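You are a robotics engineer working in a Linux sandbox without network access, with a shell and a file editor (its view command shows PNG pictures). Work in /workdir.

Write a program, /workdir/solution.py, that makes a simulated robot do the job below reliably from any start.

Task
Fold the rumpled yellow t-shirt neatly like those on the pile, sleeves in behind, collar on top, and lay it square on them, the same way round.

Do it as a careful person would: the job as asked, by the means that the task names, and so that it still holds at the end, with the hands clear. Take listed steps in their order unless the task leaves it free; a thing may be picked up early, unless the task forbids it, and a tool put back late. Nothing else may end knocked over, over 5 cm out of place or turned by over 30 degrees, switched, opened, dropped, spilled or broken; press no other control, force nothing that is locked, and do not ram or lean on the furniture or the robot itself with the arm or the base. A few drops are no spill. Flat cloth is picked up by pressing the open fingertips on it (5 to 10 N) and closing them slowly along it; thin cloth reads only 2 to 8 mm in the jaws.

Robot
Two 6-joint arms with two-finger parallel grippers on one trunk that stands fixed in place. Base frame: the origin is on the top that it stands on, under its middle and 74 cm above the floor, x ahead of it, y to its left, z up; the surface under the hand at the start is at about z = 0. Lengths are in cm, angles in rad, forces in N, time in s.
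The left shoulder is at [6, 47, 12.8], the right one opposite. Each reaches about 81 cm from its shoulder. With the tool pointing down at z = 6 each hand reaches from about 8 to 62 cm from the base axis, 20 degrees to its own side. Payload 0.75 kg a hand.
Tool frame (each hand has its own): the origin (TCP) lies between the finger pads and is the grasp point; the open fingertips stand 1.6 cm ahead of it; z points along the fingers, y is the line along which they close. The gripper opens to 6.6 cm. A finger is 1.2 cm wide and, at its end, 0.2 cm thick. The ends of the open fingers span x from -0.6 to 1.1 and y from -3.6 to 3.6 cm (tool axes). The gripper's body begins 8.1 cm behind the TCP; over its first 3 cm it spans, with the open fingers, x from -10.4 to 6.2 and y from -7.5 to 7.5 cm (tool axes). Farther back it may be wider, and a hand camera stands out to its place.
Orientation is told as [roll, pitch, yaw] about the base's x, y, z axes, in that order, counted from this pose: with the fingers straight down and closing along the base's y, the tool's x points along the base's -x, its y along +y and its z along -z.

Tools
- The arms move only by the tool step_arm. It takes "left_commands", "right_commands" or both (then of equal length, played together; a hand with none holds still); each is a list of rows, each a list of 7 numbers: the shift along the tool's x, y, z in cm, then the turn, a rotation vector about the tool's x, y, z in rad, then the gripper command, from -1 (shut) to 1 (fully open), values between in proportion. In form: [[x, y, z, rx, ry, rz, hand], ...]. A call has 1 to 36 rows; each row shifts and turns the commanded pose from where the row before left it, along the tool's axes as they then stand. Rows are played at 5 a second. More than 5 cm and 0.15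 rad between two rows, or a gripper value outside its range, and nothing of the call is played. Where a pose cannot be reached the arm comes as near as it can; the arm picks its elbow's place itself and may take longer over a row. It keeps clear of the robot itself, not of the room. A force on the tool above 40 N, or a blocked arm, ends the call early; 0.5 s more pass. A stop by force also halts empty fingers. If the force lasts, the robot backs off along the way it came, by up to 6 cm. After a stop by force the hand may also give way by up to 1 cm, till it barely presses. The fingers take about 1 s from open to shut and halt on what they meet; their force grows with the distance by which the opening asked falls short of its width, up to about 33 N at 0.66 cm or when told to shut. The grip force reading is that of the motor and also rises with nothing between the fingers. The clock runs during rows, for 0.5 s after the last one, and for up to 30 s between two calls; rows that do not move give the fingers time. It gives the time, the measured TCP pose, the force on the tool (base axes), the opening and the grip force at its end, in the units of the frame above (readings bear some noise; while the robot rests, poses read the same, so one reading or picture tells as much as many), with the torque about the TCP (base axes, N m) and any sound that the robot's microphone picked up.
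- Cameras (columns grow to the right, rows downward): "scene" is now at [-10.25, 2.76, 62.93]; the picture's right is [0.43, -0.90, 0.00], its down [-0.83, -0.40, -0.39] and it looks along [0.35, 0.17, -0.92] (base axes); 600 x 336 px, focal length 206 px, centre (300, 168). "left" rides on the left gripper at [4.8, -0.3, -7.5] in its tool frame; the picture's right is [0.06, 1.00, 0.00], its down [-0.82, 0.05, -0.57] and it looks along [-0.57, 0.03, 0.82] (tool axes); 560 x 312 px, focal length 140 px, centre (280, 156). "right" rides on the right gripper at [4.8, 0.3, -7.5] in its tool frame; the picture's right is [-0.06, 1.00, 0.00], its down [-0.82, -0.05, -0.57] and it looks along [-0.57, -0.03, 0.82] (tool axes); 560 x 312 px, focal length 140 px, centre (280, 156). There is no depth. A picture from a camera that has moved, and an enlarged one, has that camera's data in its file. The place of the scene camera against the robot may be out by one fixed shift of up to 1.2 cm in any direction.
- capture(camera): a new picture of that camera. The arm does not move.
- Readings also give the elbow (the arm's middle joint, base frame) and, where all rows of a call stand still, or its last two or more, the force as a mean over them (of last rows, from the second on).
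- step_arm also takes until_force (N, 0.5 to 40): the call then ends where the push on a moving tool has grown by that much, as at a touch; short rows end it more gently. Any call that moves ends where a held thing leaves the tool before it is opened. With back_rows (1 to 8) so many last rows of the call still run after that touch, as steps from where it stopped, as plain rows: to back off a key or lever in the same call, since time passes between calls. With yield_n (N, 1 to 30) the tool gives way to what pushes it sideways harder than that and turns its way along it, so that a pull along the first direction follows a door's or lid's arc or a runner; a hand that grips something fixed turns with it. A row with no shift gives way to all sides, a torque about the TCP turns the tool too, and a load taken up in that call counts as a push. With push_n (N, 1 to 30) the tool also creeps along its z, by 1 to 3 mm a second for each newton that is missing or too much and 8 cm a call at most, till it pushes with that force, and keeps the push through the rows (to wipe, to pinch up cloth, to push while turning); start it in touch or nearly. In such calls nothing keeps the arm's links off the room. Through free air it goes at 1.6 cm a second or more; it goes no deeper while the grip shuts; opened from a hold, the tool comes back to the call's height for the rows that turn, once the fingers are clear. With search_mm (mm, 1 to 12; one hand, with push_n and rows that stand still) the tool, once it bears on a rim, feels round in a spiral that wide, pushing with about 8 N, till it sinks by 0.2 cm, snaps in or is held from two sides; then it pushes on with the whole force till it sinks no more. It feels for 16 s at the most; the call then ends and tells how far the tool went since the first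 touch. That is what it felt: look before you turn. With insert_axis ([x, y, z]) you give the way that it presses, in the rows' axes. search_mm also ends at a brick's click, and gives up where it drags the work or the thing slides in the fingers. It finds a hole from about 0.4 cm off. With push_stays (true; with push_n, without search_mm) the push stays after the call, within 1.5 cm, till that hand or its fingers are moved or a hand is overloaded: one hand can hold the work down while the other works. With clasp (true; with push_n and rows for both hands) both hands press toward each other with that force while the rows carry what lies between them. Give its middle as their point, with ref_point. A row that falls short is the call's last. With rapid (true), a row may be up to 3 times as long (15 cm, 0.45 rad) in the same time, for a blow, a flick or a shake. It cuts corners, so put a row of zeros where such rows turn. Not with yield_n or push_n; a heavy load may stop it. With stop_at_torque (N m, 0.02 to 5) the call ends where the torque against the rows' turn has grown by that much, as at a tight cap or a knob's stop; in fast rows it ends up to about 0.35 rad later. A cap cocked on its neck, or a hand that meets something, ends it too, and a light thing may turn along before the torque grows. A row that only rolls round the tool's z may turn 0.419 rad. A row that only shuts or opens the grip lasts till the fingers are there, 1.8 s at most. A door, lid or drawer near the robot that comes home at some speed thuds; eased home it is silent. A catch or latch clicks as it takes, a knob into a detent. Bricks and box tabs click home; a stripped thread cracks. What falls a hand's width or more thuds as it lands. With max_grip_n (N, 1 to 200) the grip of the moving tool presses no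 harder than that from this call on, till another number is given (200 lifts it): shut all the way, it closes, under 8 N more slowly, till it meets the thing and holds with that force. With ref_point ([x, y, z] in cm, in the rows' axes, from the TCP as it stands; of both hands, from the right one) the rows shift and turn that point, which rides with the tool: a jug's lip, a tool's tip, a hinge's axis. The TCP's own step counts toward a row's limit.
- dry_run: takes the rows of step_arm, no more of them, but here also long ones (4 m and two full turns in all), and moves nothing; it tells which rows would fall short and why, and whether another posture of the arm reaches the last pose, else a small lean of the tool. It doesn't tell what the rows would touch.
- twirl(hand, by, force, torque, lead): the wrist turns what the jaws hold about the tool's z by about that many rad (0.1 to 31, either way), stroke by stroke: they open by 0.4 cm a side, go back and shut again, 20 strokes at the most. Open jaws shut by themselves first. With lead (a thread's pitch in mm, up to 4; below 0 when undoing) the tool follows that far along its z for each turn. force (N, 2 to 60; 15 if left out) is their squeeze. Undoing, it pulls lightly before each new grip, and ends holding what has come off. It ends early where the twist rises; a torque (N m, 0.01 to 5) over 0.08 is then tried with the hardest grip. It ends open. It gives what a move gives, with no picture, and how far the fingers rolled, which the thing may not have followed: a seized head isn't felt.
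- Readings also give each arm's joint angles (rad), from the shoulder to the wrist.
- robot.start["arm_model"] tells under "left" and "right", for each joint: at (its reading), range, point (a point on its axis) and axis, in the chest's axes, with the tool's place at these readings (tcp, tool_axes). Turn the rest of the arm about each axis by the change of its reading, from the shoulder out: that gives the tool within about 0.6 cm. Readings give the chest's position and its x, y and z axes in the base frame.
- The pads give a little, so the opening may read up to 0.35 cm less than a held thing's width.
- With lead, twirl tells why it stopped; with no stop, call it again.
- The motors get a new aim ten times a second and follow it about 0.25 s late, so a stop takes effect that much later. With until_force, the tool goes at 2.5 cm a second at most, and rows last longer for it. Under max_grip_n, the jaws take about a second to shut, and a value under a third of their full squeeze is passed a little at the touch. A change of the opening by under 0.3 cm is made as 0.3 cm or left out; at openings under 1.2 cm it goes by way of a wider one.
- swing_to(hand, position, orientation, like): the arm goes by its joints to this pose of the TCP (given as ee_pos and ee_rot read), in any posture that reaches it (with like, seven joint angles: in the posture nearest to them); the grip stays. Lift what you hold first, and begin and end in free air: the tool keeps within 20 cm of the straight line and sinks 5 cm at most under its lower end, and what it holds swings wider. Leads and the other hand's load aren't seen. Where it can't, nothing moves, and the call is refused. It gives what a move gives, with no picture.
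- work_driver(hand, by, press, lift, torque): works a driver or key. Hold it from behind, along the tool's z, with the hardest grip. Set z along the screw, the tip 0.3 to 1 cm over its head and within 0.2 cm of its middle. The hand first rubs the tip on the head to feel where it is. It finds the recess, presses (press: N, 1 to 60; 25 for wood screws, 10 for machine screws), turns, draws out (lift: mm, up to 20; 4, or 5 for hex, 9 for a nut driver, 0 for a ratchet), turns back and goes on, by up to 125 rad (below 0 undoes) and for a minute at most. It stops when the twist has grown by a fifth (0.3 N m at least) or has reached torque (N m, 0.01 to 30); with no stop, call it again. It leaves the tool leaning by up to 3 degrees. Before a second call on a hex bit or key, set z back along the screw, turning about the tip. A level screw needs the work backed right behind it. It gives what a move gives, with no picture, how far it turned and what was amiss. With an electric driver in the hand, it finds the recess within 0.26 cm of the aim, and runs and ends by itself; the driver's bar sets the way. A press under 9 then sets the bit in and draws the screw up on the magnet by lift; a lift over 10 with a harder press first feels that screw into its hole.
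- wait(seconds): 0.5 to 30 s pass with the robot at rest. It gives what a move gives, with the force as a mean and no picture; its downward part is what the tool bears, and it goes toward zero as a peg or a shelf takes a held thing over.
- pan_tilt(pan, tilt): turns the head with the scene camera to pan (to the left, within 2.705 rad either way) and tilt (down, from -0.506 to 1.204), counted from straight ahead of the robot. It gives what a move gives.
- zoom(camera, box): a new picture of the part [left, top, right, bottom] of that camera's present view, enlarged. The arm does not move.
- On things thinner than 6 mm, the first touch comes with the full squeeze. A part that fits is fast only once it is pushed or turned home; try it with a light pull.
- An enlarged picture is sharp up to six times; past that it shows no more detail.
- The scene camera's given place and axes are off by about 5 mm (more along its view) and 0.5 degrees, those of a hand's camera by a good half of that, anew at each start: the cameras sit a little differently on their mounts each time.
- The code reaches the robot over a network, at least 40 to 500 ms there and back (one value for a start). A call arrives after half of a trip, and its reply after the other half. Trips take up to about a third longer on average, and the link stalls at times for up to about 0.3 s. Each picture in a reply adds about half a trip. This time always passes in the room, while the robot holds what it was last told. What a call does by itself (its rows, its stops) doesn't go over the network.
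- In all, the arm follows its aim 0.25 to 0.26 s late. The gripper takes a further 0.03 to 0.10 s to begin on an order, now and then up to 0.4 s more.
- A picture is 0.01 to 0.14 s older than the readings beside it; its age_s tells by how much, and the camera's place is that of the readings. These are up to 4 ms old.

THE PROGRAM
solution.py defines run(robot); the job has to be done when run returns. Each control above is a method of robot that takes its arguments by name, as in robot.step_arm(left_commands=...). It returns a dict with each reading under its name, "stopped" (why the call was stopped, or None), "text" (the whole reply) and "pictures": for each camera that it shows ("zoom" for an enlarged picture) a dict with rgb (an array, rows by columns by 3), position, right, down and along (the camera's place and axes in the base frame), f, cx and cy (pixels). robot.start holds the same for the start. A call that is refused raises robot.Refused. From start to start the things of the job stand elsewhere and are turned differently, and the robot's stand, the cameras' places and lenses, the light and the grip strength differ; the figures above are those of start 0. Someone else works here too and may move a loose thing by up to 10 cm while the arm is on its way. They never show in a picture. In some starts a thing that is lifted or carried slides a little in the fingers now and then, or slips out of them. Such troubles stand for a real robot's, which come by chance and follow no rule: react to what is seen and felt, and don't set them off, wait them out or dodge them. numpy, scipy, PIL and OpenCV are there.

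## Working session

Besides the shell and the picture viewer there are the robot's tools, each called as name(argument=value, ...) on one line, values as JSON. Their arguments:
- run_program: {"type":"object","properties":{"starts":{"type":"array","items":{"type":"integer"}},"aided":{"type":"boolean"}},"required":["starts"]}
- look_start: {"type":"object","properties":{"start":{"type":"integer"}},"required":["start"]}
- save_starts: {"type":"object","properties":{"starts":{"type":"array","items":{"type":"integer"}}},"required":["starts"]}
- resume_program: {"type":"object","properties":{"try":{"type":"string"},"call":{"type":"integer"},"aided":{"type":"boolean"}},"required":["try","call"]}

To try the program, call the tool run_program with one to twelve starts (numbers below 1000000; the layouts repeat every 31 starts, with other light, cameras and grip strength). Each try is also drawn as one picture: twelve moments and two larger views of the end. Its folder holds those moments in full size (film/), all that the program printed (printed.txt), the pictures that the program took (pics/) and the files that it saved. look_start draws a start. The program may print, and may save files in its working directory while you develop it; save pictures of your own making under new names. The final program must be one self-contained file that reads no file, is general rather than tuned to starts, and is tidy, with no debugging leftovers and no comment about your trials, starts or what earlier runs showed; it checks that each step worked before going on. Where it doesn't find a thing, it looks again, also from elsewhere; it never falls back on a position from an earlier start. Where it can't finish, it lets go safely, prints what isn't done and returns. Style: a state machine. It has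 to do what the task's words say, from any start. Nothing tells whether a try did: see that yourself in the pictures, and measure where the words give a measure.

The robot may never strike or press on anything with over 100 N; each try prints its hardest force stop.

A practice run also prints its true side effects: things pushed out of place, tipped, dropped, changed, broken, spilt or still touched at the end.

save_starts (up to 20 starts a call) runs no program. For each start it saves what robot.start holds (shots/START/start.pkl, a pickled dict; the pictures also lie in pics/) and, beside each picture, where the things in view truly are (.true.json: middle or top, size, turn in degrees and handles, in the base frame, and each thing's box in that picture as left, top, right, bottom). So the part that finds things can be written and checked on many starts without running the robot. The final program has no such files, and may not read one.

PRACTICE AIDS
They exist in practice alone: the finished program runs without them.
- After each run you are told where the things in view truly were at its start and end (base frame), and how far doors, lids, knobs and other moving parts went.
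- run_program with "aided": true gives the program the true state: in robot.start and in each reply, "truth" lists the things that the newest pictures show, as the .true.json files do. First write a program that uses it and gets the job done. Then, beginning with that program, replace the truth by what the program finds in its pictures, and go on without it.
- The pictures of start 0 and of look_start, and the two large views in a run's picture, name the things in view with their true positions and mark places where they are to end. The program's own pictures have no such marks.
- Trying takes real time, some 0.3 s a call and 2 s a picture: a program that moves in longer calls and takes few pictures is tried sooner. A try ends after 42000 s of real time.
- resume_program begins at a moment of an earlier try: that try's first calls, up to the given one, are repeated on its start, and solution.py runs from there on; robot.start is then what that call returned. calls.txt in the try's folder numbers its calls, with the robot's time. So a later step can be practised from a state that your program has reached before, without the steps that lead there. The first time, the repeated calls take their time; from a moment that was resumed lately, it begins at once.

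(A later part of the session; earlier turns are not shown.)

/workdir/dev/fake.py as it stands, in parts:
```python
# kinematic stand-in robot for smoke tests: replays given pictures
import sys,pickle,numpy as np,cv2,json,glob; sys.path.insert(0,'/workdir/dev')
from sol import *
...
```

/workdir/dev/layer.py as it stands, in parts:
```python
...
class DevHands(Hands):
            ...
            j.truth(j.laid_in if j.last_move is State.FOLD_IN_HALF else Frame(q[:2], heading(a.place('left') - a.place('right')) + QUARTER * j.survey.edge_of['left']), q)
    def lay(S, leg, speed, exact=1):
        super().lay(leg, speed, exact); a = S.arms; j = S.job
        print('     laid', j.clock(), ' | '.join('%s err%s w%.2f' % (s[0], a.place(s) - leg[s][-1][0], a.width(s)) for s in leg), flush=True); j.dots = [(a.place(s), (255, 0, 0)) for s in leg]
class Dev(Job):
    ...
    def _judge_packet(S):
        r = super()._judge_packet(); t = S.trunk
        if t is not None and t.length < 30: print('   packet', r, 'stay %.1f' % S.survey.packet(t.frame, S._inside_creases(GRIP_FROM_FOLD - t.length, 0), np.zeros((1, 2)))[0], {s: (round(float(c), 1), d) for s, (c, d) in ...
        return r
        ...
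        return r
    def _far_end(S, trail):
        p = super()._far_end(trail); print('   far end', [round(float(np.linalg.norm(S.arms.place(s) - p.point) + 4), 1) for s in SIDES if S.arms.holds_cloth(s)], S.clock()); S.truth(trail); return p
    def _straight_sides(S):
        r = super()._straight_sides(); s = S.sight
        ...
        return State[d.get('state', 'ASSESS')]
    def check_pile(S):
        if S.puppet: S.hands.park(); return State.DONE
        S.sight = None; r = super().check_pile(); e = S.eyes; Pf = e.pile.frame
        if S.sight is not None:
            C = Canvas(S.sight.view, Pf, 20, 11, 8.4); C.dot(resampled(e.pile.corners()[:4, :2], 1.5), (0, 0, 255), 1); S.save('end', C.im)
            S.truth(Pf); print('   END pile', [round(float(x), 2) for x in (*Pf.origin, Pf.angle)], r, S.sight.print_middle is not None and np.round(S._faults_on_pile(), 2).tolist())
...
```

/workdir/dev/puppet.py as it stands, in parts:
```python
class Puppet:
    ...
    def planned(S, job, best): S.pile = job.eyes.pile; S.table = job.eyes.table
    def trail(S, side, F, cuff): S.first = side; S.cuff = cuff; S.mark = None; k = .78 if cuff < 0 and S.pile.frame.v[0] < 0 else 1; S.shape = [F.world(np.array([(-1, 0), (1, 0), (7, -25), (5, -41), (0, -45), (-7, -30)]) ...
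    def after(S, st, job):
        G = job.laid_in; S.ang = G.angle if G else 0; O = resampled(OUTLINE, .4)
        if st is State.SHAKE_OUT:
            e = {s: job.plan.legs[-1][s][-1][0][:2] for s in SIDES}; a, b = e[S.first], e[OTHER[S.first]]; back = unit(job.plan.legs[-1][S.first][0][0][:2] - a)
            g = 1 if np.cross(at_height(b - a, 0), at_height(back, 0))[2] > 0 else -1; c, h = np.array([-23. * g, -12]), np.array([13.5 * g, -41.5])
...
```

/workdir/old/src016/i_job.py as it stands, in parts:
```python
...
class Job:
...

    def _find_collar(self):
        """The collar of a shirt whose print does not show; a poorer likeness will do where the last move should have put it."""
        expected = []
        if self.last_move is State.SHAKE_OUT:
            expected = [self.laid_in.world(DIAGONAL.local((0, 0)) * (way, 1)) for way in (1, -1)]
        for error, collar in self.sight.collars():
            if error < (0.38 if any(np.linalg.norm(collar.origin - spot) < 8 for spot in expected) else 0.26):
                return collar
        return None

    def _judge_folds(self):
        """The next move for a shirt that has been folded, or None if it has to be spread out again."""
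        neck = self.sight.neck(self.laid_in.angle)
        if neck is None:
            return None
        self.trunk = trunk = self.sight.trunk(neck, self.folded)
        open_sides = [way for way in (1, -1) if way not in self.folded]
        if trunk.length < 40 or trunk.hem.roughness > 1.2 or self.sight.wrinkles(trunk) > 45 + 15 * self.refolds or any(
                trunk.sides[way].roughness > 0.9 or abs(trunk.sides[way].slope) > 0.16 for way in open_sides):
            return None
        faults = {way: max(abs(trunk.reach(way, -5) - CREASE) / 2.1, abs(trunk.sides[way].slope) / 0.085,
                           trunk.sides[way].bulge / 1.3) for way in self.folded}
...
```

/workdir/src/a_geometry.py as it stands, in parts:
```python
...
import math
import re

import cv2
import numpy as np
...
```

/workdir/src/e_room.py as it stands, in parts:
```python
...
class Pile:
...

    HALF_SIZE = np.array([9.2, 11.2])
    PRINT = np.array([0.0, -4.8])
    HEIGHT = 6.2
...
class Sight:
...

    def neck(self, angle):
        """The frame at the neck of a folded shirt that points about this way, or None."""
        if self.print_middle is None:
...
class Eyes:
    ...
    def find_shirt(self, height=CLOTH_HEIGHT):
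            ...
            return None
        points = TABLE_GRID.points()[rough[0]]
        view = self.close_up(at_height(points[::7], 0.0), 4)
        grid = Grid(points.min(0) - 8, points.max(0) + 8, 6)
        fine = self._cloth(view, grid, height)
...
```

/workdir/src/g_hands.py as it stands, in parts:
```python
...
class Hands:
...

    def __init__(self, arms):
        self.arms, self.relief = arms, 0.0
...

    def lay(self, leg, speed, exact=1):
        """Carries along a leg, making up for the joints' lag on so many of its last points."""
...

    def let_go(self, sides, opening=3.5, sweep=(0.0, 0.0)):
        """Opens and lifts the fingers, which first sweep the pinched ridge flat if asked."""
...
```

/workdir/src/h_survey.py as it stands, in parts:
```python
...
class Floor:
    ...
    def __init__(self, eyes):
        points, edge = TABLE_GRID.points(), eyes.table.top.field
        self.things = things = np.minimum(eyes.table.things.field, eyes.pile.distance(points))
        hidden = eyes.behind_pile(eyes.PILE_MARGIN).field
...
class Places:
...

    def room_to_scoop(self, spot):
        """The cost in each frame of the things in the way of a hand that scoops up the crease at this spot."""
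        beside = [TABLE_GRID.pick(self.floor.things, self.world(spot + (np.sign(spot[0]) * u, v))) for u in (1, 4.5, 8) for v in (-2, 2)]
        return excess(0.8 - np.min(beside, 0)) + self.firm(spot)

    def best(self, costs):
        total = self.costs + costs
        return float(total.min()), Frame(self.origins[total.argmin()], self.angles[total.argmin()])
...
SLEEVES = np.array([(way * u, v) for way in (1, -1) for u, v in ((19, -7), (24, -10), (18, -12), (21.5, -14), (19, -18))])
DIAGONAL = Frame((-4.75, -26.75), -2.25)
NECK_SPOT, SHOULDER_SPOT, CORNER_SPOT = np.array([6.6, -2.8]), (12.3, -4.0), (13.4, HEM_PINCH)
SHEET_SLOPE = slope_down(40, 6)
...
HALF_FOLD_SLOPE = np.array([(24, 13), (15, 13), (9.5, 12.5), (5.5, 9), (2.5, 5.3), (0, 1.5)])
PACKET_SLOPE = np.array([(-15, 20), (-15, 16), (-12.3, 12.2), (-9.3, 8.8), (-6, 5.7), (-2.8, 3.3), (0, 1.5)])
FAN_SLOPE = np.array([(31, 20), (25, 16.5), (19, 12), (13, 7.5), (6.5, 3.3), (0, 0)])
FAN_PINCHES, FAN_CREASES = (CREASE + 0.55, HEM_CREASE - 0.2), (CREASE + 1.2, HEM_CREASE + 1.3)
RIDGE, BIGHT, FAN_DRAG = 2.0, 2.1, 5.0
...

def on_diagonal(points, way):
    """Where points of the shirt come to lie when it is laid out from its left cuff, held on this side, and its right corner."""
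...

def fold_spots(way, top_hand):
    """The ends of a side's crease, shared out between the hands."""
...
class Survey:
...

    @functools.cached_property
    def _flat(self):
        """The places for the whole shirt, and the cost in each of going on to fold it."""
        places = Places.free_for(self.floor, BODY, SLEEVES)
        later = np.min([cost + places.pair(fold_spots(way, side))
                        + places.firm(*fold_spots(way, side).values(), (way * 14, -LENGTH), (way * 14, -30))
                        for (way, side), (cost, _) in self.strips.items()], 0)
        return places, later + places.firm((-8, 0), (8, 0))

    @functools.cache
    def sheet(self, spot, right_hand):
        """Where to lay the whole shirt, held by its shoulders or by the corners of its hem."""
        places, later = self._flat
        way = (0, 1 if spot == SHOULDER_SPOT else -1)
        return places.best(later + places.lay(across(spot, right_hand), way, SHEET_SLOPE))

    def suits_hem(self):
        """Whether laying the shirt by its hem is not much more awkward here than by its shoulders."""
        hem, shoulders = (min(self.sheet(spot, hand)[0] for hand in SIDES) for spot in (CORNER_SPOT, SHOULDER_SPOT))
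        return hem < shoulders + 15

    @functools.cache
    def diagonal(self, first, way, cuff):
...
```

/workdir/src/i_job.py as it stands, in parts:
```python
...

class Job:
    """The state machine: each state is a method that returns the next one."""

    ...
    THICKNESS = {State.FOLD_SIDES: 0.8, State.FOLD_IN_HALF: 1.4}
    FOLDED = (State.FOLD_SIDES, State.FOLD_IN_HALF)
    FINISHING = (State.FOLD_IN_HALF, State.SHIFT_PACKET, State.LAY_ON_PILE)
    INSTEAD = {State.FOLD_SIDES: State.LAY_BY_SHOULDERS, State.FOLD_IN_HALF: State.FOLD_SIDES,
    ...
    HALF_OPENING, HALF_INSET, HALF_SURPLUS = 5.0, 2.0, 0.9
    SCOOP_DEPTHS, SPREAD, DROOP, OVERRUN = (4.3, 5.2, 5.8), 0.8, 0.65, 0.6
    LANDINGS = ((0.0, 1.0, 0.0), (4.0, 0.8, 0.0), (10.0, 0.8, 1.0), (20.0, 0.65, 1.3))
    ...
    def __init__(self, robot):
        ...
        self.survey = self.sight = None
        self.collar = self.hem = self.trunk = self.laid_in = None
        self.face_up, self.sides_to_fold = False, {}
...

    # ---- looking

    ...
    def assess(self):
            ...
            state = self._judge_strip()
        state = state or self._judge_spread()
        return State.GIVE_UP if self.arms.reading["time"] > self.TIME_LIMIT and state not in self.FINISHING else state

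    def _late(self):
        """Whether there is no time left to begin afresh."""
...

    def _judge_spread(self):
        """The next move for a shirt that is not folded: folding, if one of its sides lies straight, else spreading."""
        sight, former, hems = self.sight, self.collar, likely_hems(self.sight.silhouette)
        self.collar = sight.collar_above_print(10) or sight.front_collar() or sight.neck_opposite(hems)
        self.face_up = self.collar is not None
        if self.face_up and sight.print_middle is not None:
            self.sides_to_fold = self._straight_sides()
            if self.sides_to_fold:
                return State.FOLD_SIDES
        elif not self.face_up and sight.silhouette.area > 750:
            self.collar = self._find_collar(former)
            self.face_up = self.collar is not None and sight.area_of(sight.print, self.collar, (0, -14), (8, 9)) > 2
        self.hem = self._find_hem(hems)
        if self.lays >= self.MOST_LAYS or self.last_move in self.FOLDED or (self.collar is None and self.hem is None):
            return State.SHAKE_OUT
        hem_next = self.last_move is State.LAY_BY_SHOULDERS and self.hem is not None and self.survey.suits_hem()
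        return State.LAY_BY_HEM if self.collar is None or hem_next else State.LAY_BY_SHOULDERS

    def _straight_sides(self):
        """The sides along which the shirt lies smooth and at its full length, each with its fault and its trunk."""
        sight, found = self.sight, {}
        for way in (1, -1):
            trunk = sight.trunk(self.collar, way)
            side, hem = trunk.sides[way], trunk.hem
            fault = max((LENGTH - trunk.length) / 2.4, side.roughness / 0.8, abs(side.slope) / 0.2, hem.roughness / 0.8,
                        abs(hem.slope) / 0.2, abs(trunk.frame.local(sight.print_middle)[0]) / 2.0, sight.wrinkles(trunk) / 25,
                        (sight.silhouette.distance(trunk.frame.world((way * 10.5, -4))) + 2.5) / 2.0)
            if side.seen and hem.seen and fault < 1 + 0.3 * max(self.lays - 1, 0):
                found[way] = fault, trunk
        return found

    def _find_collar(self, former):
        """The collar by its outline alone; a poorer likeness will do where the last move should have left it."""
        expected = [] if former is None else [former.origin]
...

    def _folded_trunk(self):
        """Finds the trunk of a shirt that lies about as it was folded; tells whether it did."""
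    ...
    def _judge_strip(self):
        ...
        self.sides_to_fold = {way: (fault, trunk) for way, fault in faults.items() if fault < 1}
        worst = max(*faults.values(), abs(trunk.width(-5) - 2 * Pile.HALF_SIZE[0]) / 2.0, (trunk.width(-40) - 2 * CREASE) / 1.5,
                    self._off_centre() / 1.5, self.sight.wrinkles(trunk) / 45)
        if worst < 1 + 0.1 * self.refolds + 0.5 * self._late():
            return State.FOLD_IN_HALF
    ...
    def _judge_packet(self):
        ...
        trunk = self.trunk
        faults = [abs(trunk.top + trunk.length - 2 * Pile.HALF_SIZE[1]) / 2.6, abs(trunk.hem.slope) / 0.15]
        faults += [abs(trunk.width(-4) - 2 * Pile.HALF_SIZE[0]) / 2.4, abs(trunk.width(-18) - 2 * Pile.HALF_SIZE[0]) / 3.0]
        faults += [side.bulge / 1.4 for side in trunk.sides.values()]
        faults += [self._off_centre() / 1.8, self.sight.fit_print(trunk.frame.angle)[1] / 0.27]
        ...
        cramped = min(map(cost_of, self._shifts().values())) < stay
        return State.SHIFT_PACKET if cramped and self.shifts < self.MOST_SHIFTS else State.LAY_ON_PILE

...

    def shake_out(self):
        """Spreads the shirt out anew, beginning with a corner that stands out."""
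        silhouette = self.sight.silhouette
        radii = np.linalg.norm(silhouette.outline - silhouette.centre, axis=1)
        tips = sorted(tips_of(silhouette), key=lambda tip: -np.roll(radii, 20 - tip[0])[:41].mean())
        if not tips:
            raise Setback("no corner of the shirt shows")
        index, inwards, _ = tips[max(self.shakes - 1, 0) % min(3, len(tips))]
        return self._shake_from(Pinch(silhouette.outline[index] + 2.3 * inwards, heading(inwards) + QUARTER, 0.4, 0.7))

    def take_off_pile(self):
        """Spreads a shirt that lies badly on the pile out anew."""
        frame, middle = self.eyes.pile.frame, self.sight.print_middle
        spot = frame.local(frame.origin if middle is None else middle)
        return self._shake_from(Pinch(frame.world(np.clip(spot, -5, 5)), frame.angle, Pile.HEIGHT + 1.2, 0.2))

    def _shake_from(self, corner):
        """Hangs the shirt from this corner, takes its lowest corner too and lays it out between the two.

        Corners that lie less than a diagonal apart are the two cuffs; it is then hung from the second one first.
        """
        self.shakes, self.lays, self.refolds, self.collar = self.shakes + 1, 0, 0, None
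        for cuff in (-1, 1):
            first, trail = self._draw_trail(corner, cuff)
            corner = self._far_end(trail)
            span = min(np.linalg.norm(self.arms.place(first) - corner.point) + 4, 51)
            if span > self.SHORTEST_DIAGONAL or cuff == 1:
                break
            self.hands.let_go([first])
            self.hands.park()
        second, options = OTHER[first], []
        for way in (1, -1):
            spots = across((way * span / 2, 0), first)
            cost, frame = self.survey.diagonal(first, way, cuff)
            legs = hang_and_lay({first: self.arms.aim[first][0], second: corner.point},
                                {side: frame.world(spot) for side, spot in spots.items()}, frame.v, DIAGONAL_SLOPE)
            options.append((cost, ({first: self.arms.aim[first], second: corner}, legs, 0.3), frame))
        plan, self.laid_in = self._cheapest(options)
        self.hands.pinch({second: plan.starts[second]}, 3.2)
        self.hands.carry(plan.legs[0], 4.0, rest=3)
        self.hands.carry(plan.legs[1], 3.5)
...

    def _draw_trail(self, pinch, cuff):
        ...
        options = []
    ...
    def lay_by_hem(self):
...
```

```bash
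cd /workdir; cat > /tmp/e1.py <<'EOF'
import sys; sys.path.insert(0,'/workdir/dev')
from ed import *
sub('src/a_geometry.py','import re\n','import re\nimport typing\n')
# ---- room
R='src/e_room.py'
sub(R,'''    HALF_SIZE = np.array([9.2, 11.2])
''','''    WIDTH, LENGTH = 18.9, 22.9
    HALF_SIZE = np.array([WIDTH, LENGTH]) / 2 - 0.25
''')
sub(R,'''    def neck(self, angle):
''','''    def neckline_above(self, mark):
        """How well a neckline shows in its place above the frame of the print."""
        necks = mark.world(lattice(np.linspace(-3, 3, 25), np.linspace(10.5, 16.5, 25)))
        return max(self.silhouette.grid.pick(self.seams, laid(NECKLINE * scale, necks, direction([mark.angle + twist]))).mean(1).max()
                   for twist in np.linspace(-0.3, 0.3, 7) for scale in lattice((0.9, 1, 1.07), np.linspace(0.72, 1.12, 5)))

    def neck(self, angle):
''')
# ---- hands
H='src/g_hands.py'
between(H,'    def lay(self, leg','    def let_go(','''    def lay(self, leg, speed, exact=1, most_sinking=2.5):
        """Carries along a leg, making up for the joints' lag on so many of its last points."""
        count = len(leg["left"])
        if count > exact:
            self.carry({side: poses[:-exact] for side, poses in leg.items()}, speed)
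        for first in range(count - exact, count, 2):
            lags = {side: np.clip(self.arms.lag(side), -2.5, (2.5, 2.5, most_sinking)) for side in leg}
            self.carry({side: [(point - lags[side], axes) for point, axes in poses[first:first + 2]]
                        for side, poses in leg.items()}, speed if first + 2 < count else min(speed, 2.0))

    def land(self, leg, speed):
        """Lays cloth down exactly without bearing on what is under it; a tool that lies flat stays higher."""
        leg = {side: [(point + 3 * max(np.linalg.norm(lean_of(axes)) - 0.8, 0) * UP, axes) for point, axes in poses]
               for side, poses in leg.items()}
        self.lay(leg, speed, len(leg["left"]), 0.3)
        errors = {side: np.clip(self.arms.place(side) - poses[-1][0], -1.5, (1.5, 1.5, 0)) for side, poses in leg.items()}
        if max(map(np.linalg.norm, errors.values())) > 0.5:
            self.arms.queue({side: [(self.arms.aim[side][0] - error, None)] for side, error in errors.items()}, 1.0)

''')
# ---- survey
S='src/h_survey.py'
sub(S,'''        points, edge = TABLE_GRID.points(), eyes.table.top.field
''','''        points = TABLE_GRID.points()
        self.edge = edge = eyes.table.top.field
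''')
between(S,'    def room_to_scoop(','    def best(','''    def room_to_scoop(self, spot):
        """The cost in each frame of scooping up the crease at this spot: the hand needs room, its outer finger the table."""
        beside = np.array([self.world(spot + (np.sign(spot[0]) * u, v)) for u in (1, 4.5, 8) for v in (-2, 2)])
        overhang = TABLE_GRID.pick(self.floor.edge, self.world(spot + (2 * np.sign(spot[0]), 0)))
        return excess(0.8 - TABLE_GRID.pick(self.floor.things, beside).min(0)) + 5 * excess(overhang + 1.5) + self.firm(spot)

''')
sub(S,'DIAGONAL = Frame((-4.75, -26.75), -2.25)\n','LEFT_CUFF, RIGHT_CUFF, CHEST_SPOTS = (-24.5, -10.2), (24.5, -10.2), ((-6.5, -4.2), (6.5, -4.2))\n')
sub(S,'PACKET_SLOPE = np.array([(-15, 20), (-15, 16), (-12.3, 12.2), (-9.3, 8.8), (-6, 5.7), (-2.8, 3.3), (0, 1.5)])',
 'PACKET_HANG, PACKET_SLOPE = 17.8, np.array([(-15, 18.5), (-15, 14.5), (-12.3, 10.7), (-9.3, 7.3), (-6, 4.2), (-2.8, 1.8), (0, 0)])')
sub(S,'(CREASE + 0.55, HEM_CREASE - 0.2), (CREASE + 1.2, HEM_CREASE + 1.3)','(CREASE + 0.35, HEM_CREASE - 0.2), (CREASE + 0.7, HEM_CREASE + 1.0)')
between(S,'def on_diagonal(','def fold_spots(','''class Diagonal(typing.NamedTuple):
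    """The shirt as it is laid out between a cuff or a spot of its chest, held on one side (way), and the hem's far corner."""

    held: tuple
    way: int

    @property
    def shows_hem(self):
        return self.held in CHEST_SPOTS

    def _local(self, points):
        corner = np.array([-np.sign(self.held[0]) * HALF_WIDTH, -LENGTH])
        return Frame((self.held + corner) / 2, heading(self.held - corner) + QUARTER).local(points)

    def place(self, points):
        """Where points of the shirt come to lie."""
        local = self._local(points)
        return np.stack([self.way * local[..., 0], -np.abs(local[..., 1])], -1)

    def face_up(self, points):
        return self.way * self._local(points)[..., 1] < 0


''')
between(S,'    @functools.cache\n    def diagonal(',None,'''    @functools.cache
    def diagonal(self, first, diagonal):
        """Where to lay the shirt out along a diagonal whose upper end is in the first hand."""
        spot, level = (CORNER_SPOT, -LENGTH) if diagonal.shows_hem else (SHOULDER_SPOT, -2)
        face_up = diagonal.face_up((0, level))
        places = Places.free_for(self.floor, diagonal.place(BODY[diagonal.face_up(BODY) == face_up]), diagonal.place(SLEEVES))
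        later = np.minimum(*(self.sheet(spot, hand)[0] + places.pair(
            {side: diagonal.place(point) for side, point in across(spot, hand).items()}) for hand in SIDES))
        later += places.firm(*diagonal.place(lattice((-spot[0], 0, spot[0]), [level])))
        if not face_up:
            later += 10 + min(self.sheet(CORNER_SPOT, hand)[0] for hand in SIDES) - min(self.strips.values(), key=cost_of)[0]
        return places.best(later + places.lay(across((diagonal.way * 24, 0), first), (0, 1), DIAGONAL_SLOPE))

    @functools.cache
    def trail(self, side, held):
        """Where one hand draws the shirt out by this spot, so that the other hand reaches its far end."""
        places = Places.free_for(self.floor, lattice((-6, 0, 6), np.arange(-48, -5, 4)), lattice([0], (-4, 0)))
        costs = sum(places.pair({side: (0, 0), OTHER[side]: (0, v)}) + places.firm((0, v)) for v in (-48, -38))
        costs += reach_cost(side, places.world((0, -TRAIL_SLOPE[0, 0])), TRAIL_SLOPE[0, 1])
        costs += min(self.diagonal(side, Diagonal(held, way))[0] for way in (1, -1))
        return places.best(costs + 4 * (1 - np.cos(places.angles - SIGN[side] * math.pi / 4)))
''')
# ---- job
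J='src/i_job.py'
sub(J,'''    FOLDED = (State.FOLD_SIDES, State.FOLD_IN_HALF)
''','''    SPREAD_OUT, FOLDED = (State.LAY_BY_SHOULDERS, State.LAY_BY_HEM), (State.FOLD_SIDES, State.FOLD_IN_HALF)
''')
between(J,'    SCOOP_DEPTHS, SPREAD','    def __init__','''    SCOOP_DEPTHS, SPREAD, DROOP, OVERRUN = (4.6, 5.3, 5.8), 0.8, 0.65, 0.6
    LANDINGS = (Landing(0, 20.0, 1.0, 0.0), Landing(6, 16.0, 0.72, 0.0), Landing(10, 16.0, 0.72, 1.0), Landing(20, 14.5, 0.52, 1.3))
    RELEASE_HEIGHT, TOP_HEIGHT, TOP_PRINT = Pile.HEIGHT + 1.5, Pile.HEIGHT + 2.6, np.array([0.0, -2.7])

''')
sub(J,'''class Job:
''','''class Landing(typing.NamedTuple):
    """A way onto the pile. Less cloth hanging ahead of the hands, a shorter run and an aim off its middle spare reach."""

    cost: float
    longest_hang: float
    run: float
    miss: float


class Job:
''')
between(J,'        self.collar = self.hem = self.trunk = self.laid_in = None','    # ---- looking','''        self.collar = self.hem = self.trunk = self.laid_in = self.diagonal = None
        self.face_up, self.sides_to_fold = False, {}
        self.last_move, self.failed = None, []
        self.shakes = self.lays = self.refolds = self.packets = self.shifts = self.misses = self.setbacks = 0

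    def run(self, state=State.CALIBRATE):
        while state not in (State.DONE, State.GIVE_UP):
            try:
                following = getattr(self, state.value)()
                if state not in (State.ASSESS, State.RECOVER):
                    self.failed = []
            except (Setback, self.robot.Refused) as setback:
                print(f"{state.value}: {setback}")
                following = self._after(setback, state)
            state = following
        getattr(self, state.value)()

    def _after(self, setback, state):
        """A shirt that lies out of the hands' reach is laid elsewhere; after other setbacks they are freed first."""
        self.setbacks += 1
        self.failed.append(state)
        if self.setbacks > self.MOST_SETBACKS:
            return State.GIVE_UP
        if not isinstance(setback, OutOfReach) or any(map(self.arms.holds_cloth, SIDES)) or state is State.TAKE_OFF_PILE:
            return State.RECOVER
        return self._instead(state)

    def _instead(self, state):
        """What to try where a move cannot be made."""
        if state is State.FOLD_SIDES and self.last_move in self.FOLDED:
            return State.SHAKE_OUT
        return self.INSTEAD.get(state, State.SHAKE_OUT)

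''')
sub(J,'''        state = state or self._judge_spread()
''','''        state = state or self._judge_spread()
        if state is not State.SHAKE_OUT and self.failed.count(state) > 1 + (state in self.FINISHING):
            state = self._instead(state)
''')
between(J,'    def _judge_spread(','    def _straight_sides(','''    def _judge_spread(self):
        """The next move for a shirt that is not folded: folding, if one of its sides lies straight, else spreading."""
        sight, hems = self.sight, likely_hems(self.sight.silhouette)
        found = (sight.collar_above_print(10), sight.front_collar(), sight.neck_opposite(hems))
        self.collar = next(filter(self._fits_last_move, found), None)
        self.face_up = self.collar is not None
        if self.face_up and sight.print_middle is not None:
            self.sides_to_fold = self._straight_sides()
            if self.sides_to_fold:
                return State.FOLD_SIDES
        elif not self.face_up and sight.silhouette.area > 750:
            self.collar = self._find_collar()
            self.face_up = self.collar is not None and sight.area_of(sight.print, self.collar, (0, -14), (8, 9)) > 2
        self.hem = self._find_hem(hems)
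        if self.lays >= self.MOST_LAYS or self.last_move in self.FOLDED or (self.collar is None and self.hem is None):
            return State.SHAKE_OUT
        if self.collar is None:
            return State.LAY_BY_HEM
        in_fold = self.last_move is State.SHAKE_OUT and self.laid_in.local(self.collar.origin)[1] > -7
        hem_next = (in_fold or self.last_move is State.LAY_BY_SHOULDERS) and self.hem is not None and self.survey.suits_hem()
        return State.LAY_BY_HEM if hem_next else State.LAY_BY_SHOULDERS

    def _fits_last_move(self, collar):
        """Whether there is a collar that points the way in which the shirt has just been spread out."""
        return collar is not None and (self.last_move not in self.SPREAD_OUT or abs(wrapped(collar.angle - self.laid_in.angle)) < 0.8)

    def _expected(self, point):
        """Where the last move may have left a point of the shirt; what passed for a cuff may have been a corner of the hem."""
        if self.last_move is State.SHAKE_OUT:
            return [self.laid_in.world(self.diagonal.place(point) * (way, 1)) for way in (1, -1)[:2 - self.diagonal.shows_hem]]
        return [self.laid_in.world(point)] if self.last_move in self.SPREAD_OUT else []

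''')
between(J,'    def _find_collar(','    def _folded_trunk(','''    def _find_collar(self):
        """The collar by its outline alone; a poorer likeness will do where the last move should have left it."""
        for error, collar in self.sight.collars():
            expected = any(np.linalg.norm(collar.origin - spot) < 8 for spot in self._expected((0, 0)))
            if error < (0.42 if expected and self._fits_last_move(collar) else 0.26):
                return collar
        return None

    def _find_hem(self, hems):
        """The frame and width of the likeliest hem, or None; a poorer one will do where the last move should have left it."""
        spots, trust = self._expected((0, -LENGTH)), 5
        if self.last_move is State.SHAKE_OUT and self.diagonal.shows_hem:
            trust = 12
        elif self.last_move is State.SHAKE_OUT:
            spots.append(self.laid_in.world((0, -LENGTH - LEFT_CUFF[1] + 2)))
        hems = [(doubt - trust * any(np.linalg.norm(frame.origin - spot) < 9 for spot in spots), frame, width)
                for doubt, frame, width in hems]
        doubt, *hem = min(hems, key=cost_of, default=[math.inf])
        return hem if doubt < 3.5 else None

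''')
sub(J,'''        worst = max(*faults.values(), abs(trunk.width(-5) - 2 * Pile.HALF_SIZE[0]) / 2.0, (trunk.width(-40) - 2 * CREASE) / 1.5,
                    self._off_centre() / 1.5, self.sight.wrinkles(trunk) / 45)
        if worst < 1 + 0.1 * self.refolds + 0.5 * self._late():''','''        worst = max(*faults.values(), abs(trunk.width(-5) - 2 * CREASE + 0.2) / 1.8, (trunk.width(-40) - 2 * CREASE) / 1.5,
                    abs(trunk.hem.slope) / 0.11, self._off_centre() / 1.4, self.sight.wrinkles(trunk) / 45)
        if worst < 1 + 0.2 * self.refolds + 0.5 * self._late():''')
sub(J,'''        faults = [abs(trunk.top + trunk.length - 2 * Pile.HALF_SIZE[1]) / 2.6, abs(trunk.hem.slope) / 0.15]
        faults += [abs(trunk.width(-4) - 2 * Pile.HALF_SIZE[0]) / 2.4, abs(trunk.width(-18) - 2 * Pile.HALF_SIZE[0]) / 3.0]
        faults += [side.bulge / 1.4 for side in trunk.sides.values()]''','''        faults = [abs(trunk.top + trunk.length - Pile.LENGTH) / 2.6, abs(trunk.hem.slope) / 0.15]
        faults += [abs(trunk.width(level) - Pile.WIDTH) / 3.0 for level in (-4, -18)]
        faults += [side.bulge / 1.7 for side in trunk.sides.values()]''')
sub(J,'''if cramped and self.shifts < self.MOST_SHIFTS else''','''if cramped and self.shifts < self.MOST_SHIFTS * (1 + (stay > 15)) else''')
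between(J,'    def shake_out(','    def _far_end(','''    def shake_out(self):
        """Spreads the shirt out anew: a folded one from its chest, any other from a corner that stands out."""
        neck = self.sight.neck(self.laid_in.angle) if self.last_move in self.FOLDED else None
        if neck is not None:
            held = CHEST_SPOTS[self.shakes % 2]
            return self._shake_from(Pinch(neck.world(held), neck.angle, self.THICKNESS[self.last_move] - 0.3, 0.7), held)
        silhouette = self.sight.silhouette
        radii = np.linalg.norm(silhouette.outline - silhouette.centre, axis=1)
        tips = sorted(tips_of(silhouette), key=lambda tip: -np.roll(radii, 20 - tip[0])[:41].mean())
        corners = [Pinch(silhouette.outline[index] + 2.3 * inwards, heading(inwards) + QUARTER, 0.4, 0.7) for index, inwards, _ in tips]
        corners = [corner for corner in corners if self.eyes.table.top.distance(corner.point[:2]) < -3]
        if not corners:
            corners = [Pinch(silhouette.nearest_edge(self.survey.floor.middle) * 0.8 + silhouette.centre * 0.2, 0.0, 0.4, 0.0)]
        return self._shake_from(corners[max(self.shakes - 1, 0) % min(3, len(corners))], LEFT_CUFF)

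    def take_off_pile(self):
        """Spreads a shirt that lies badly on the pile out anew, from its chest."""
        frame, middle, held = self.eyes.pile.frame, self.sight.print_middle, CHEST_SPOTS[self.shakes % 2]
        spot = (self.TOP_PRINT if middle is None else frame.local(middle)) + (0, PRINT_DEPTH - 1) + held
        return self._shake_from(Pinch(frame.world(np.clip(spot, -7, 7)), frame.angle, Pile.HEIGHT + 1.4, 0.7), held)

    def _shake_from(self, pinch, held):
        """Hangs the shirt from a pinch, presumably on the spot held, takes its lowest corner too and lays it out between the two.

        Corners that lie less than a diagonal apart are the two cuffs; it is then hung from the second one first.
        """
        self.shakes, self.lays, self.refolds = self.shakes + 1, 0, 0
        while True:
            first, trail = self._draw_trail(pinch, held)
            pinch = self._far_end(trail)
            span = min(np.linalg.norm(self.arms.place(first) - pinch.point) + 4, 51)
            if span > self.SHORTEST_DIAGONAL or held == RIGHT_CUFF:
                break
            held = RIGHT_CUFF
            self.hands.let_go([first])
            self.hands.park()
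        second, options = OTHER[first], []
        for diagonal in (Diagonal(held, 1), Diagonal(held, -1)):
            spots = across((diagonal.way * span / 2, 0), first)
            cost, frame = self.survey.diagonal(first, diagonal)
            legs = hang_and_lay({first: self.arms.aim[first][0], second: pinch.point},
                                {side: frame.world(spot) for side, spot in spots.items()}, frame.v, DIAGONAL_SLOPE)
            options.append((cost, ({first: self.arms.aim[first], second: pinch}, legs, 0.3), frame, diagonal))
        plan, self.laid_in, self.diagonal = self._cheapest(options)
        self.hands.pinch({second: plan.starts[second]}, 3.2)
        self.hands.carry(plan.legs[0], 4.0, rest=3)
        self.hands.carry(plan.legs[1], 3.5)
        self.hands.let_go(SIDES)
        return State.ASSESS

''')
sub(J,'''    def _draw_trail(self, pinch, cuff):
        """Lifts the shirt by a pinch, presumably on this cuff, and draws it over the table; tells the hand and where."""''','''    def _draw_trail(self, pinch, held):
        """Lifts the shirt by a pinch and draws it over the table; tells the hand and where."""''')
sub(J,'self.survey.trail(side, cuff)','self.survey.trail(side, held)')
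sub(J,'self.hands.pinch(plan.starts, 4.0)\n        self.last_move, self.laid_in = State.SHAKE_OUT','self.hands.pinch(plan.starts, 3.2 if held in CHEST_SPOTS else 4.0)\n        self.last_move, self.laid_in = State.SHAKE_OUT')
sub(J,'''(0, LENGTH - PRINT_DEPTH), (9, 9)) > 10
''','''(0, LENGTH - PRINT_DEPTH), (9, 9)) > 10
        if self.last_move is State.SHAKE_OUT and self.diagonal.shows_hem:
            face_up = self.diagonal.face_up((0, -LENGTH))
''')
between(J,'    def _landings(','    def check_pile(','''    def _onto_pile(self, starts, hang, landing):
        """The legs from these points onto the pile, with so much of the folded shirt hanging ahead of the hands."""
        pile, trunk = self.eyes.pile.frame, self.trunk
        far = max(SHOULDER.values(), key=lambda shoulder: np.linalg.norm(shoulder[:2] - pile.origin))
        aim = pile.moved((landing.miss * np.sign(pile.local(far)[0]), (trunk.top + trunk.length) / 2 - hang + self.OVERRUN))
        lay = self._abreast(aim, np.linalg.norm(starts["left"] - starts["right"]) / 2,
                            PACKET_SLOPE * (landing.run, hang / PACKET_HANG) + (0, self.RELEASE_HEIGHT))
        return [lift_points(starts, {side: way[0] for side, way in lay.items()}, 4), {side: way[1:] for side, way in lay.items()}]

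    def _plan_transfer(self):
        """The plan for taking the folded shirt onto the pile, and how much of it hangs ahead of the hands."""
        trunk, options = self.trunk, []
        for landing in self.LANDINGS:
            hang = min(trunk.top + trunk.length - GRIP_FROM_FOLD, landing.longest_hang)
            grips = self._edge_grips(trunk.top - hang)
            left, right = (trunk.frame.local(grips[side].point) for side in SIDES)
            heights = np.linspace(4, hang + self.RELEASE_HEIGHT - 1.3, 3)
            rise = self._abreast(trunk.frame.moved((left + right) / 2), abs(left[0] - right[0]) / 2 + self.SPREAD,
                                 np.stack([-0.012 * heights ** 2, heights], -1))
            legs = [rise, *self._onto_pile({side: way[-1] for side, way in rise.items()}, hang, landing)]
            options.append((landing.cost, (grips, legs, self.survey.edge_of, self.DROOP * landing.run), hang))
        return self._cheapest(options, EdgePlan)

    def lay_on_pile(self):
        """Lifts the folded shirt by its creases near the fold and lays it on the pile, collar first."""
        plan, hang = self._plan_transfer()
        for count, side in enumerate(SIDES, 1):
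            if not self.hands.scoop(side, *plan.starts[side]):
                self.misses += 1
                self.hands.slide_out(SIDES[:count])
                return State.ASSESS
        self.last_move = State.LAY_ON_PILE
        self.hands.carry(plan.legs[0], 3.0, rest=2)
        planned_for, aims = self.eyes.pile, self.arms.aim
        self.eyes.capture()
        self.eyes.find_pile(0.35)
        if self.eyes.pile.shift_from(planned_for) > 2.0:
            starts = {side: aims[side][0] for side in SIDES}
            plan, = self._cheapest([(landing.cost, (aims, self._onto_pile(starts, hang, landing), self.survey.edge_of,
                                                    self.DROOP * landing.run, plan.seats)) for landing in self.LANDINGS], EdgePlan)
        else:
            self.eyes.pile = planned_for
        self.hands.carry(plan.legs[-2], 2.6, rest=3)
        self.hands.land(plan.legs[-1], 2.6)
        self.hands.slide_out(SIDES)
        return State.CHECK_PILE

''')
between(J,'    def _faults_on_pile(','    # ---- ending','''    def _faults_on_pile(self):
        """How far the top shirt is warped, shifted, turned, beyond the pile's edges and short of a collar; 1 will just do."""
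        pile, silhouette = self.eyes.pile, self.sight.silhouette
        mark, warp = self.sight.fit_print(pile.frame.angle)
        room = self.eyes.shadow(pile.corners(0.25, self.TOP_HEIGHT - 0.5), silhouette.grid, self.TOP_HEIGHT)
        return [warp / 0.36, *np.abs(pile.frame.local(mark.origin) - self.TOP_PRINT) / 2.0,
                abs(mark.angle - pile.frame.angle) / 0.25, room.distance(silhouette.outline).max() / 2.3,
                (0.04 - self.sight.neckline_above(Frame(mark.origin, pile.frame.angle))) / 0.0105]

''')
sub(J,'''        if not self.eyes.calibrated:
            return State.CALIBRATE
''','''        if self.last_move in (State.SHAKE_OUT, *self.SPREAD_OUT):
            self.last_move = None
        if not self.eyes.calibrated:
            return State.CALIBRATE
''')
# ---- dev
L='dev/layer.py'
sub(L,'''    def lay(S, leg, speed, exact=1):
        super().lay(leg, speed, exact);''','''    def lay(S, leg, speed, *more, **k):
        super().lay(leg, speed, *more, **k);''')
sub(L,'''        if t is not None and t.length < 30: print(''','''        if S.V.get('reject') and S.packets == 1: print('   forced reset, was', r); return None
        if t is not None and t.length < 30: print(''')
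sub(L,'''        S.sight = None; r = super().check_pile();''','''        S.sight = None; r = super().check_pile()
        if S.V.get('takeoff') and S.packets == 1 and r is State.DONE: print('   forced take-off'); r = State.TAKE_OFF_PILE
        pass;''')
sub('dev/puppet.py','S.cuff = cuff; S.mark = None; k = .78 if cuff < 0 and','S.cuff = np.sign(cuff[0]); S.mark = None; k = .78 if cuff == LEFT_CUFF and')
sub('dev/puppet.py','''        if st is State.SHAKE_OUT:
''','''        if st in (State.SHAKE_OUT, State.TAKE_OFF_PILE) and job.diagonal.shows_hem:
            D = job.diagonal; l = D._local(O); S.flip = not D.face_up((0, -LENGTH)); S.mark = None
            S.shape = [G.world(np.stack([D.way * l[:, 0], -np.maximum(w * l[:, 1], 0)], -1)) for w in (1, -1)]
        elif st is State.SHAKE_OUT:
''')
EOF
python /tmp/e1.py && python dev/build.py && sed -n 75,190p src/a_geometry.py | grep -n 'def \|class ' ; cat dev/allfake.sh; python dev/fake.py 25 "dict(TIME_LIMIT=600,LAST_RESTART=500,verbose=2,reject=1)" 2>&1 | cut -c1-220 | grep -v 'press\|truth' | tail -60
```

```text
2:def turn_between(start, end):
7:def tool_axes(yaw, tilt):
14:def lean_of(axes):
19:def yaw_of(axes):
24:def bearing(side, point):
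28:def outward(side, point, tilt):
33:def give(side, point):
38:def arm_posture(side, point, axes):
48:def droop_of(forearm, axes):
53:def post_offset(points):
59:def post_distance(points):
64:def within_reach(side, point, axes):
84:def excess(values):
89:def lattice(us, vs):
93:def box_distance(local, half_size):
99:class Frame:
102:    def __init__(self, origin, angle):
108:    def world(self, local):
112:    def local(self, points):
116:    def moved(self, local=(0.0, 0.0), twist=0.0):
#!/bin/bash
# usage: allfake.sh starts
cd /workdir; echo $1 | tr ',' '\n' | xargs -P2 -I{} sh -c 'python dev/fake.py {} "dict(TIME_LIMIT=400,verbose=2,MOST_SETBACKS=0)" > /tmp/fake_{}.txt 2>&1'
python - $1 <<'PY'
import sys,re
for s in sys.argv[1].split(','):
    o=s.rjust(2)+' '; st=''
    for l in open(f'/tmp/fake_{s}.txt'):
        m=re.match(r'\[\d+\] \S+ ([A-Z_]+)$',l.strip())
        if m: st=m[1]; o+='' if st in('CALIBRATE','CHECK_PILE') else '|'+{'FOLD_SIDES':'fan','SHAKE_OUT':'sh','LAY_BY_SHOULDERS':'ls','LAY_BY_HEM':'lh','FOLD_FIRST_SIDE':'f1','FOLD_SECOND_SIDE':'f2','FOLD_IN_HALF':'half','SHIFT_PACKET':'shift','LAY_ON_PILE':'pile'}.get(st,st)+' '
        m=re.match(r'\s+plan \[(.*?)\] (\S+) (?:droop \S+ )?(\[.*?\]) \{',l)
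        if m: o+='%.0f+%.0f '%(min(map(float,m[1].split(','))),float(m[2]))+(re.sub(r'\.0|[ \[\]\']','',m[3])+' ' if st in('FOLD_SIDES','FOLD_FIRST_SIDE','LAY_BY_SHOULDERS') else '')
        if 'no plan' in l: o+='NOPLAN'+l.split('plan')[1].strip()[:60]+' '
        if 'Error' in l: o+=l.strip()[:80]
    print(o[:300])
PY
   far end [47.4, 62.1] [19] 23s/3
   plan [7.1, 19.0] 0.5 [([41.0, 8.0], 165), Diagonal(held=(-24.5, -10.2), way=1)] {'l': [(-56, 12), (-19, 48), (-19, 12)], 'r': [(33, 5), (70, 36), (70, 12)]} 0.3s
     side 1: no len 32.4 side(r 1.45 s 0.65) hem(r 0.11 s -0.89) print -0.6 wr 0 shoulder -1.5
     side -1: no len 34.9 side(r 0.06 s -0.45) hem(r 5.34 s 0.36) print -5.5 wr 0 shoulder -7.2
[36] 51s/4 look area 1068 print 61 collar 0.13 up hems [15.6, 17.9]
[36] 51s/4 LAY_BY_SHOULDERS
   plan [129.6, 5.9] 1.2 [([35.0, 12.0], 0)] {'r': [(80, 50), (56, 48), (56, 36)], 'l': [(-42, 10), (-66, 24), (-66, 12)]} 0.3s
     side 1: 0.23 len 43.3 side(r 0.00 s 0.00) hem(r 0.00 s -0.00) print -0.0 wr 0 shoulder -2.0
     side -1: 0.27 len 43.3 side(r 0.00 s -0.00) hem(r 0.00 s 0.00) print 0.0 wr 0 shoulder -2.0
[55] 82s/5 look area 1467 print 64 collar 0.15 up hems [0.0, 16.5]
[55] 82s/5 FOLD_SIDES
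   plan [2.2, 10.3, 3.1, 108.9] 1.9 [1, ([33.0, 13.0], 22), 'right'] {'l': [(-10, 35), (19, 60), (19, 12), (13, 12)], 'r': [(0, 0), (29, 24), (29, 48), (23, 12)]} 0.6s
     laid [67] 103s/6 l err[ 0. -0.  0.] w1.20 | r err[ 0. -0.  0.] w1.20
     laid [70] 108s/6 l err[-0.  0. -0.] w1.20 | r err[-0.  0.  0.] w1.20
[75] 114s/6 look area 719 print 63 | len 43.3 top 0.7 hem(r 0.04 s 0.00) side-1(9.0..7.2 r 0.04 b 0.1) side1(9.2..7.4 r 0.04 b 0.1) print [  0.1 -14.7] wr 0
[75] 114s/6 FOLD_IN_HALF
   plan [0.0] 2.3 [] {'l': [(-68, 30), (-68, 36), (-68, 36)], 'r': [(112, 35), (112, 48), (112, 36)]} 0.2s
     laid [87] 136s/6 l err[-0.  0.  0.] w1.20 | r err[ 0. -0.  0.] w1.20
   forced reset, was State.LAY_ON_PILE
     side 1: no len 22.9 side(r 2.29 s -0.36) hem(r 2.16 s 0.37) print 5.1 wr 0 shoulder -0.7
     side -1: no len 22.8 side(r 2.21 s 0.37) hem(r 2.19 s -0.36) print -5.2 wr 0 shoulder -0.8
[92] 142s/7 look area 392 print 58 | len 21.4 top 0.7 hem(r 0.03 s 0.00) side-1(9.1..9.1 r 0.02 b 0.0) side1(9.1..9.1 r 0.02 b 0.0) print [  0.  -14.5] wr 0
[92] 142s/7 SHAKE_OUT
   plan [4.9, 15.4] 0.3 ['left', ([34.0, 17.0], 38)] {'l': [(-68, 20), (-68, 72), (-58, 12)]} 0.1s
   far end [47.4] [107] 165s/8
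   plan [4.7, 17.4] 0.6 [([46.0, 10.0], 158), Diagonal(held=(6.5, -4.2), way=1)] {'l': [(-58, 12), (-28, 72), (-28, 12)], 'r': [(33, 5), (63, 36), (63, 12)]} 0.3s
[124] 193s/9 look area 917 print 0 collar 0.41 down hems [2.0, 10.8]
[124] 193s/9 LAY_BY_SHOULDERS
   no plan [(261.6, 3129.9), (254.1, 2494.2)]
   SETBACK [124] 193s/10 l [33. 47. 24.] w3.50 q[ 0.4 -0.2  1.6  0.   1.8  0.4] | r [ 33. -47.  24.] w3.50 q[ 0.  -0.1  1.7 -0.   1.5 -0. ]
lay_by_shoulders: the hands cannot work there
[124] 193s/10 SHAKE_OUT
   plan [7.4, 9.6] 0.4 ['left', ([34.0, 17.0], 38)] {'l': [(-54, 10), (-54, 72), (-54, 12)]} 0.1s
   far end [47.4] [139] 215s/10
   plan [7.1, 19.0] 0.5 [([41.0, 8.0], 165), Diagonal(held=(-24.5, -10.2), way=1)] {'l': [(-54, 12), (-17, 48), (-17, 12)], 'r': [(33, 5), (70, 36), (70, 12)]} 0.3s
     side 1: no len 32.4 side(r 1.45 s 0.65) hem(r 0.11 s -0.89) print -0.6 wr 0 shoulder -1.5
     side -1: no len 34.9 side(r 0.06 s -0.45) hem(r 5.34 s 0.36) print -5.5 wr 0 shoulder -7.2
[156] 242s/11 look area 1068 print 61 collar 0.13 up hems [15.6, 17.9]
[156] 242s/11 LAY_BY_SHOULDERS
   plan [129.6, 5.9] 1.2 [([35.0, 12.0], 0)] {'r': [(80, 50), (56, 48), (56, 36)], 'l': [(-42, 10), (-66, 24), (-66, 12)]} 0.3s
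     side 1: 0.23 len 43.3 side(r 0.00 s 0.00) hem(r 0.00 s -0.00) print -0.0 wr 0 shoulder -2.0
     side -1: 0.27 len 43.3 side(r 0.00 s -0.00) hem(r 0.00 s 0.00) print 0.0 wr 0 shoulder -2.0
[175] 274s/12 look area 1467 print 64 collar 0.15 up hems [0.0, 16.5]
[175] 274s/12 FOLD_SIDES
   plan [2.2, 10.3, 3.1, 108.9] 1.9 [1, ([33.0, 13.0], 22), 'right'] {'l': [(-10, 35), (19, 60), (19, 12), (13, 12)], 'r': [(0, 0), (29, 24), (29, 48), (23, 12)]} 0.6s
     laid [187] 295s/13 l err[-0.  0.  0.] w1.20 | r err[ 0. -0. -0.] w1.20
     laid [190] 300s/13 l err[-0.  0. -0.] w1.20 | r err[-0.  0.  0.] w1.20
[195] 306s/14 look area 719 print 63 | len 43.3 top 0.7 hem(r 0.04 s 0.00) side-1(9.0..7.2 r 0.04 b 0.1) side1(9.2..7.4 r 0.04 b 0.1) print [  0.1 -14.7] wr 0
[195] 306s/14 FOLD_IN_HALF
   plan [0.0] 2.3 [] {'l': [(-68, 30), (-68, 36), (-68, 36)], 'r': [(112, 35), (112, 48), (112, 36)]} 0.2s
     laid [207] 327s/14 l err[-0.  0.  0.] w1.20 | r err[ 0. -0.  0.] w1.20
   packet State.LAY_ON_PILE stay 0.0 {'left': (1.8, array([-3.,  0.])), 'right': (6.1, array([3. , 0.6]))}
[212] 334s/14 look area 392 print 58 | len 21.4 top 0.7 hem(r 0.03 s 0.00) side-1(9.1..9.1 r 0.02 b 0.0) side1(9.1..9.1 r 0.02 b 0.0) print [  0.  -14.5] wr 0
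[212] 334s/14 LAY_ON_PILE
   plan [0.0, 6.0, 10.0, 20.0] 9.7 droop 0.65 [16.6572389850213] {'l': ['sw0/0', '41/-30/-6', '50/-30/-6', '41/-0/-6'], 'r': ['sw0/0', '50/-30/-6', '50/-30/-6', '32/-0/-6']} 1.4s
   find_pile err 0.24 shift 0.0
     laid [249] 388s/15 l err[0. 0. 0.] w1.20 | r err[ 0. -0.  0.] w1.20
[251] 391s/15 CHECK_PILE
[252] 395s/15 DONE
The shirt lies folded on the pile.
```

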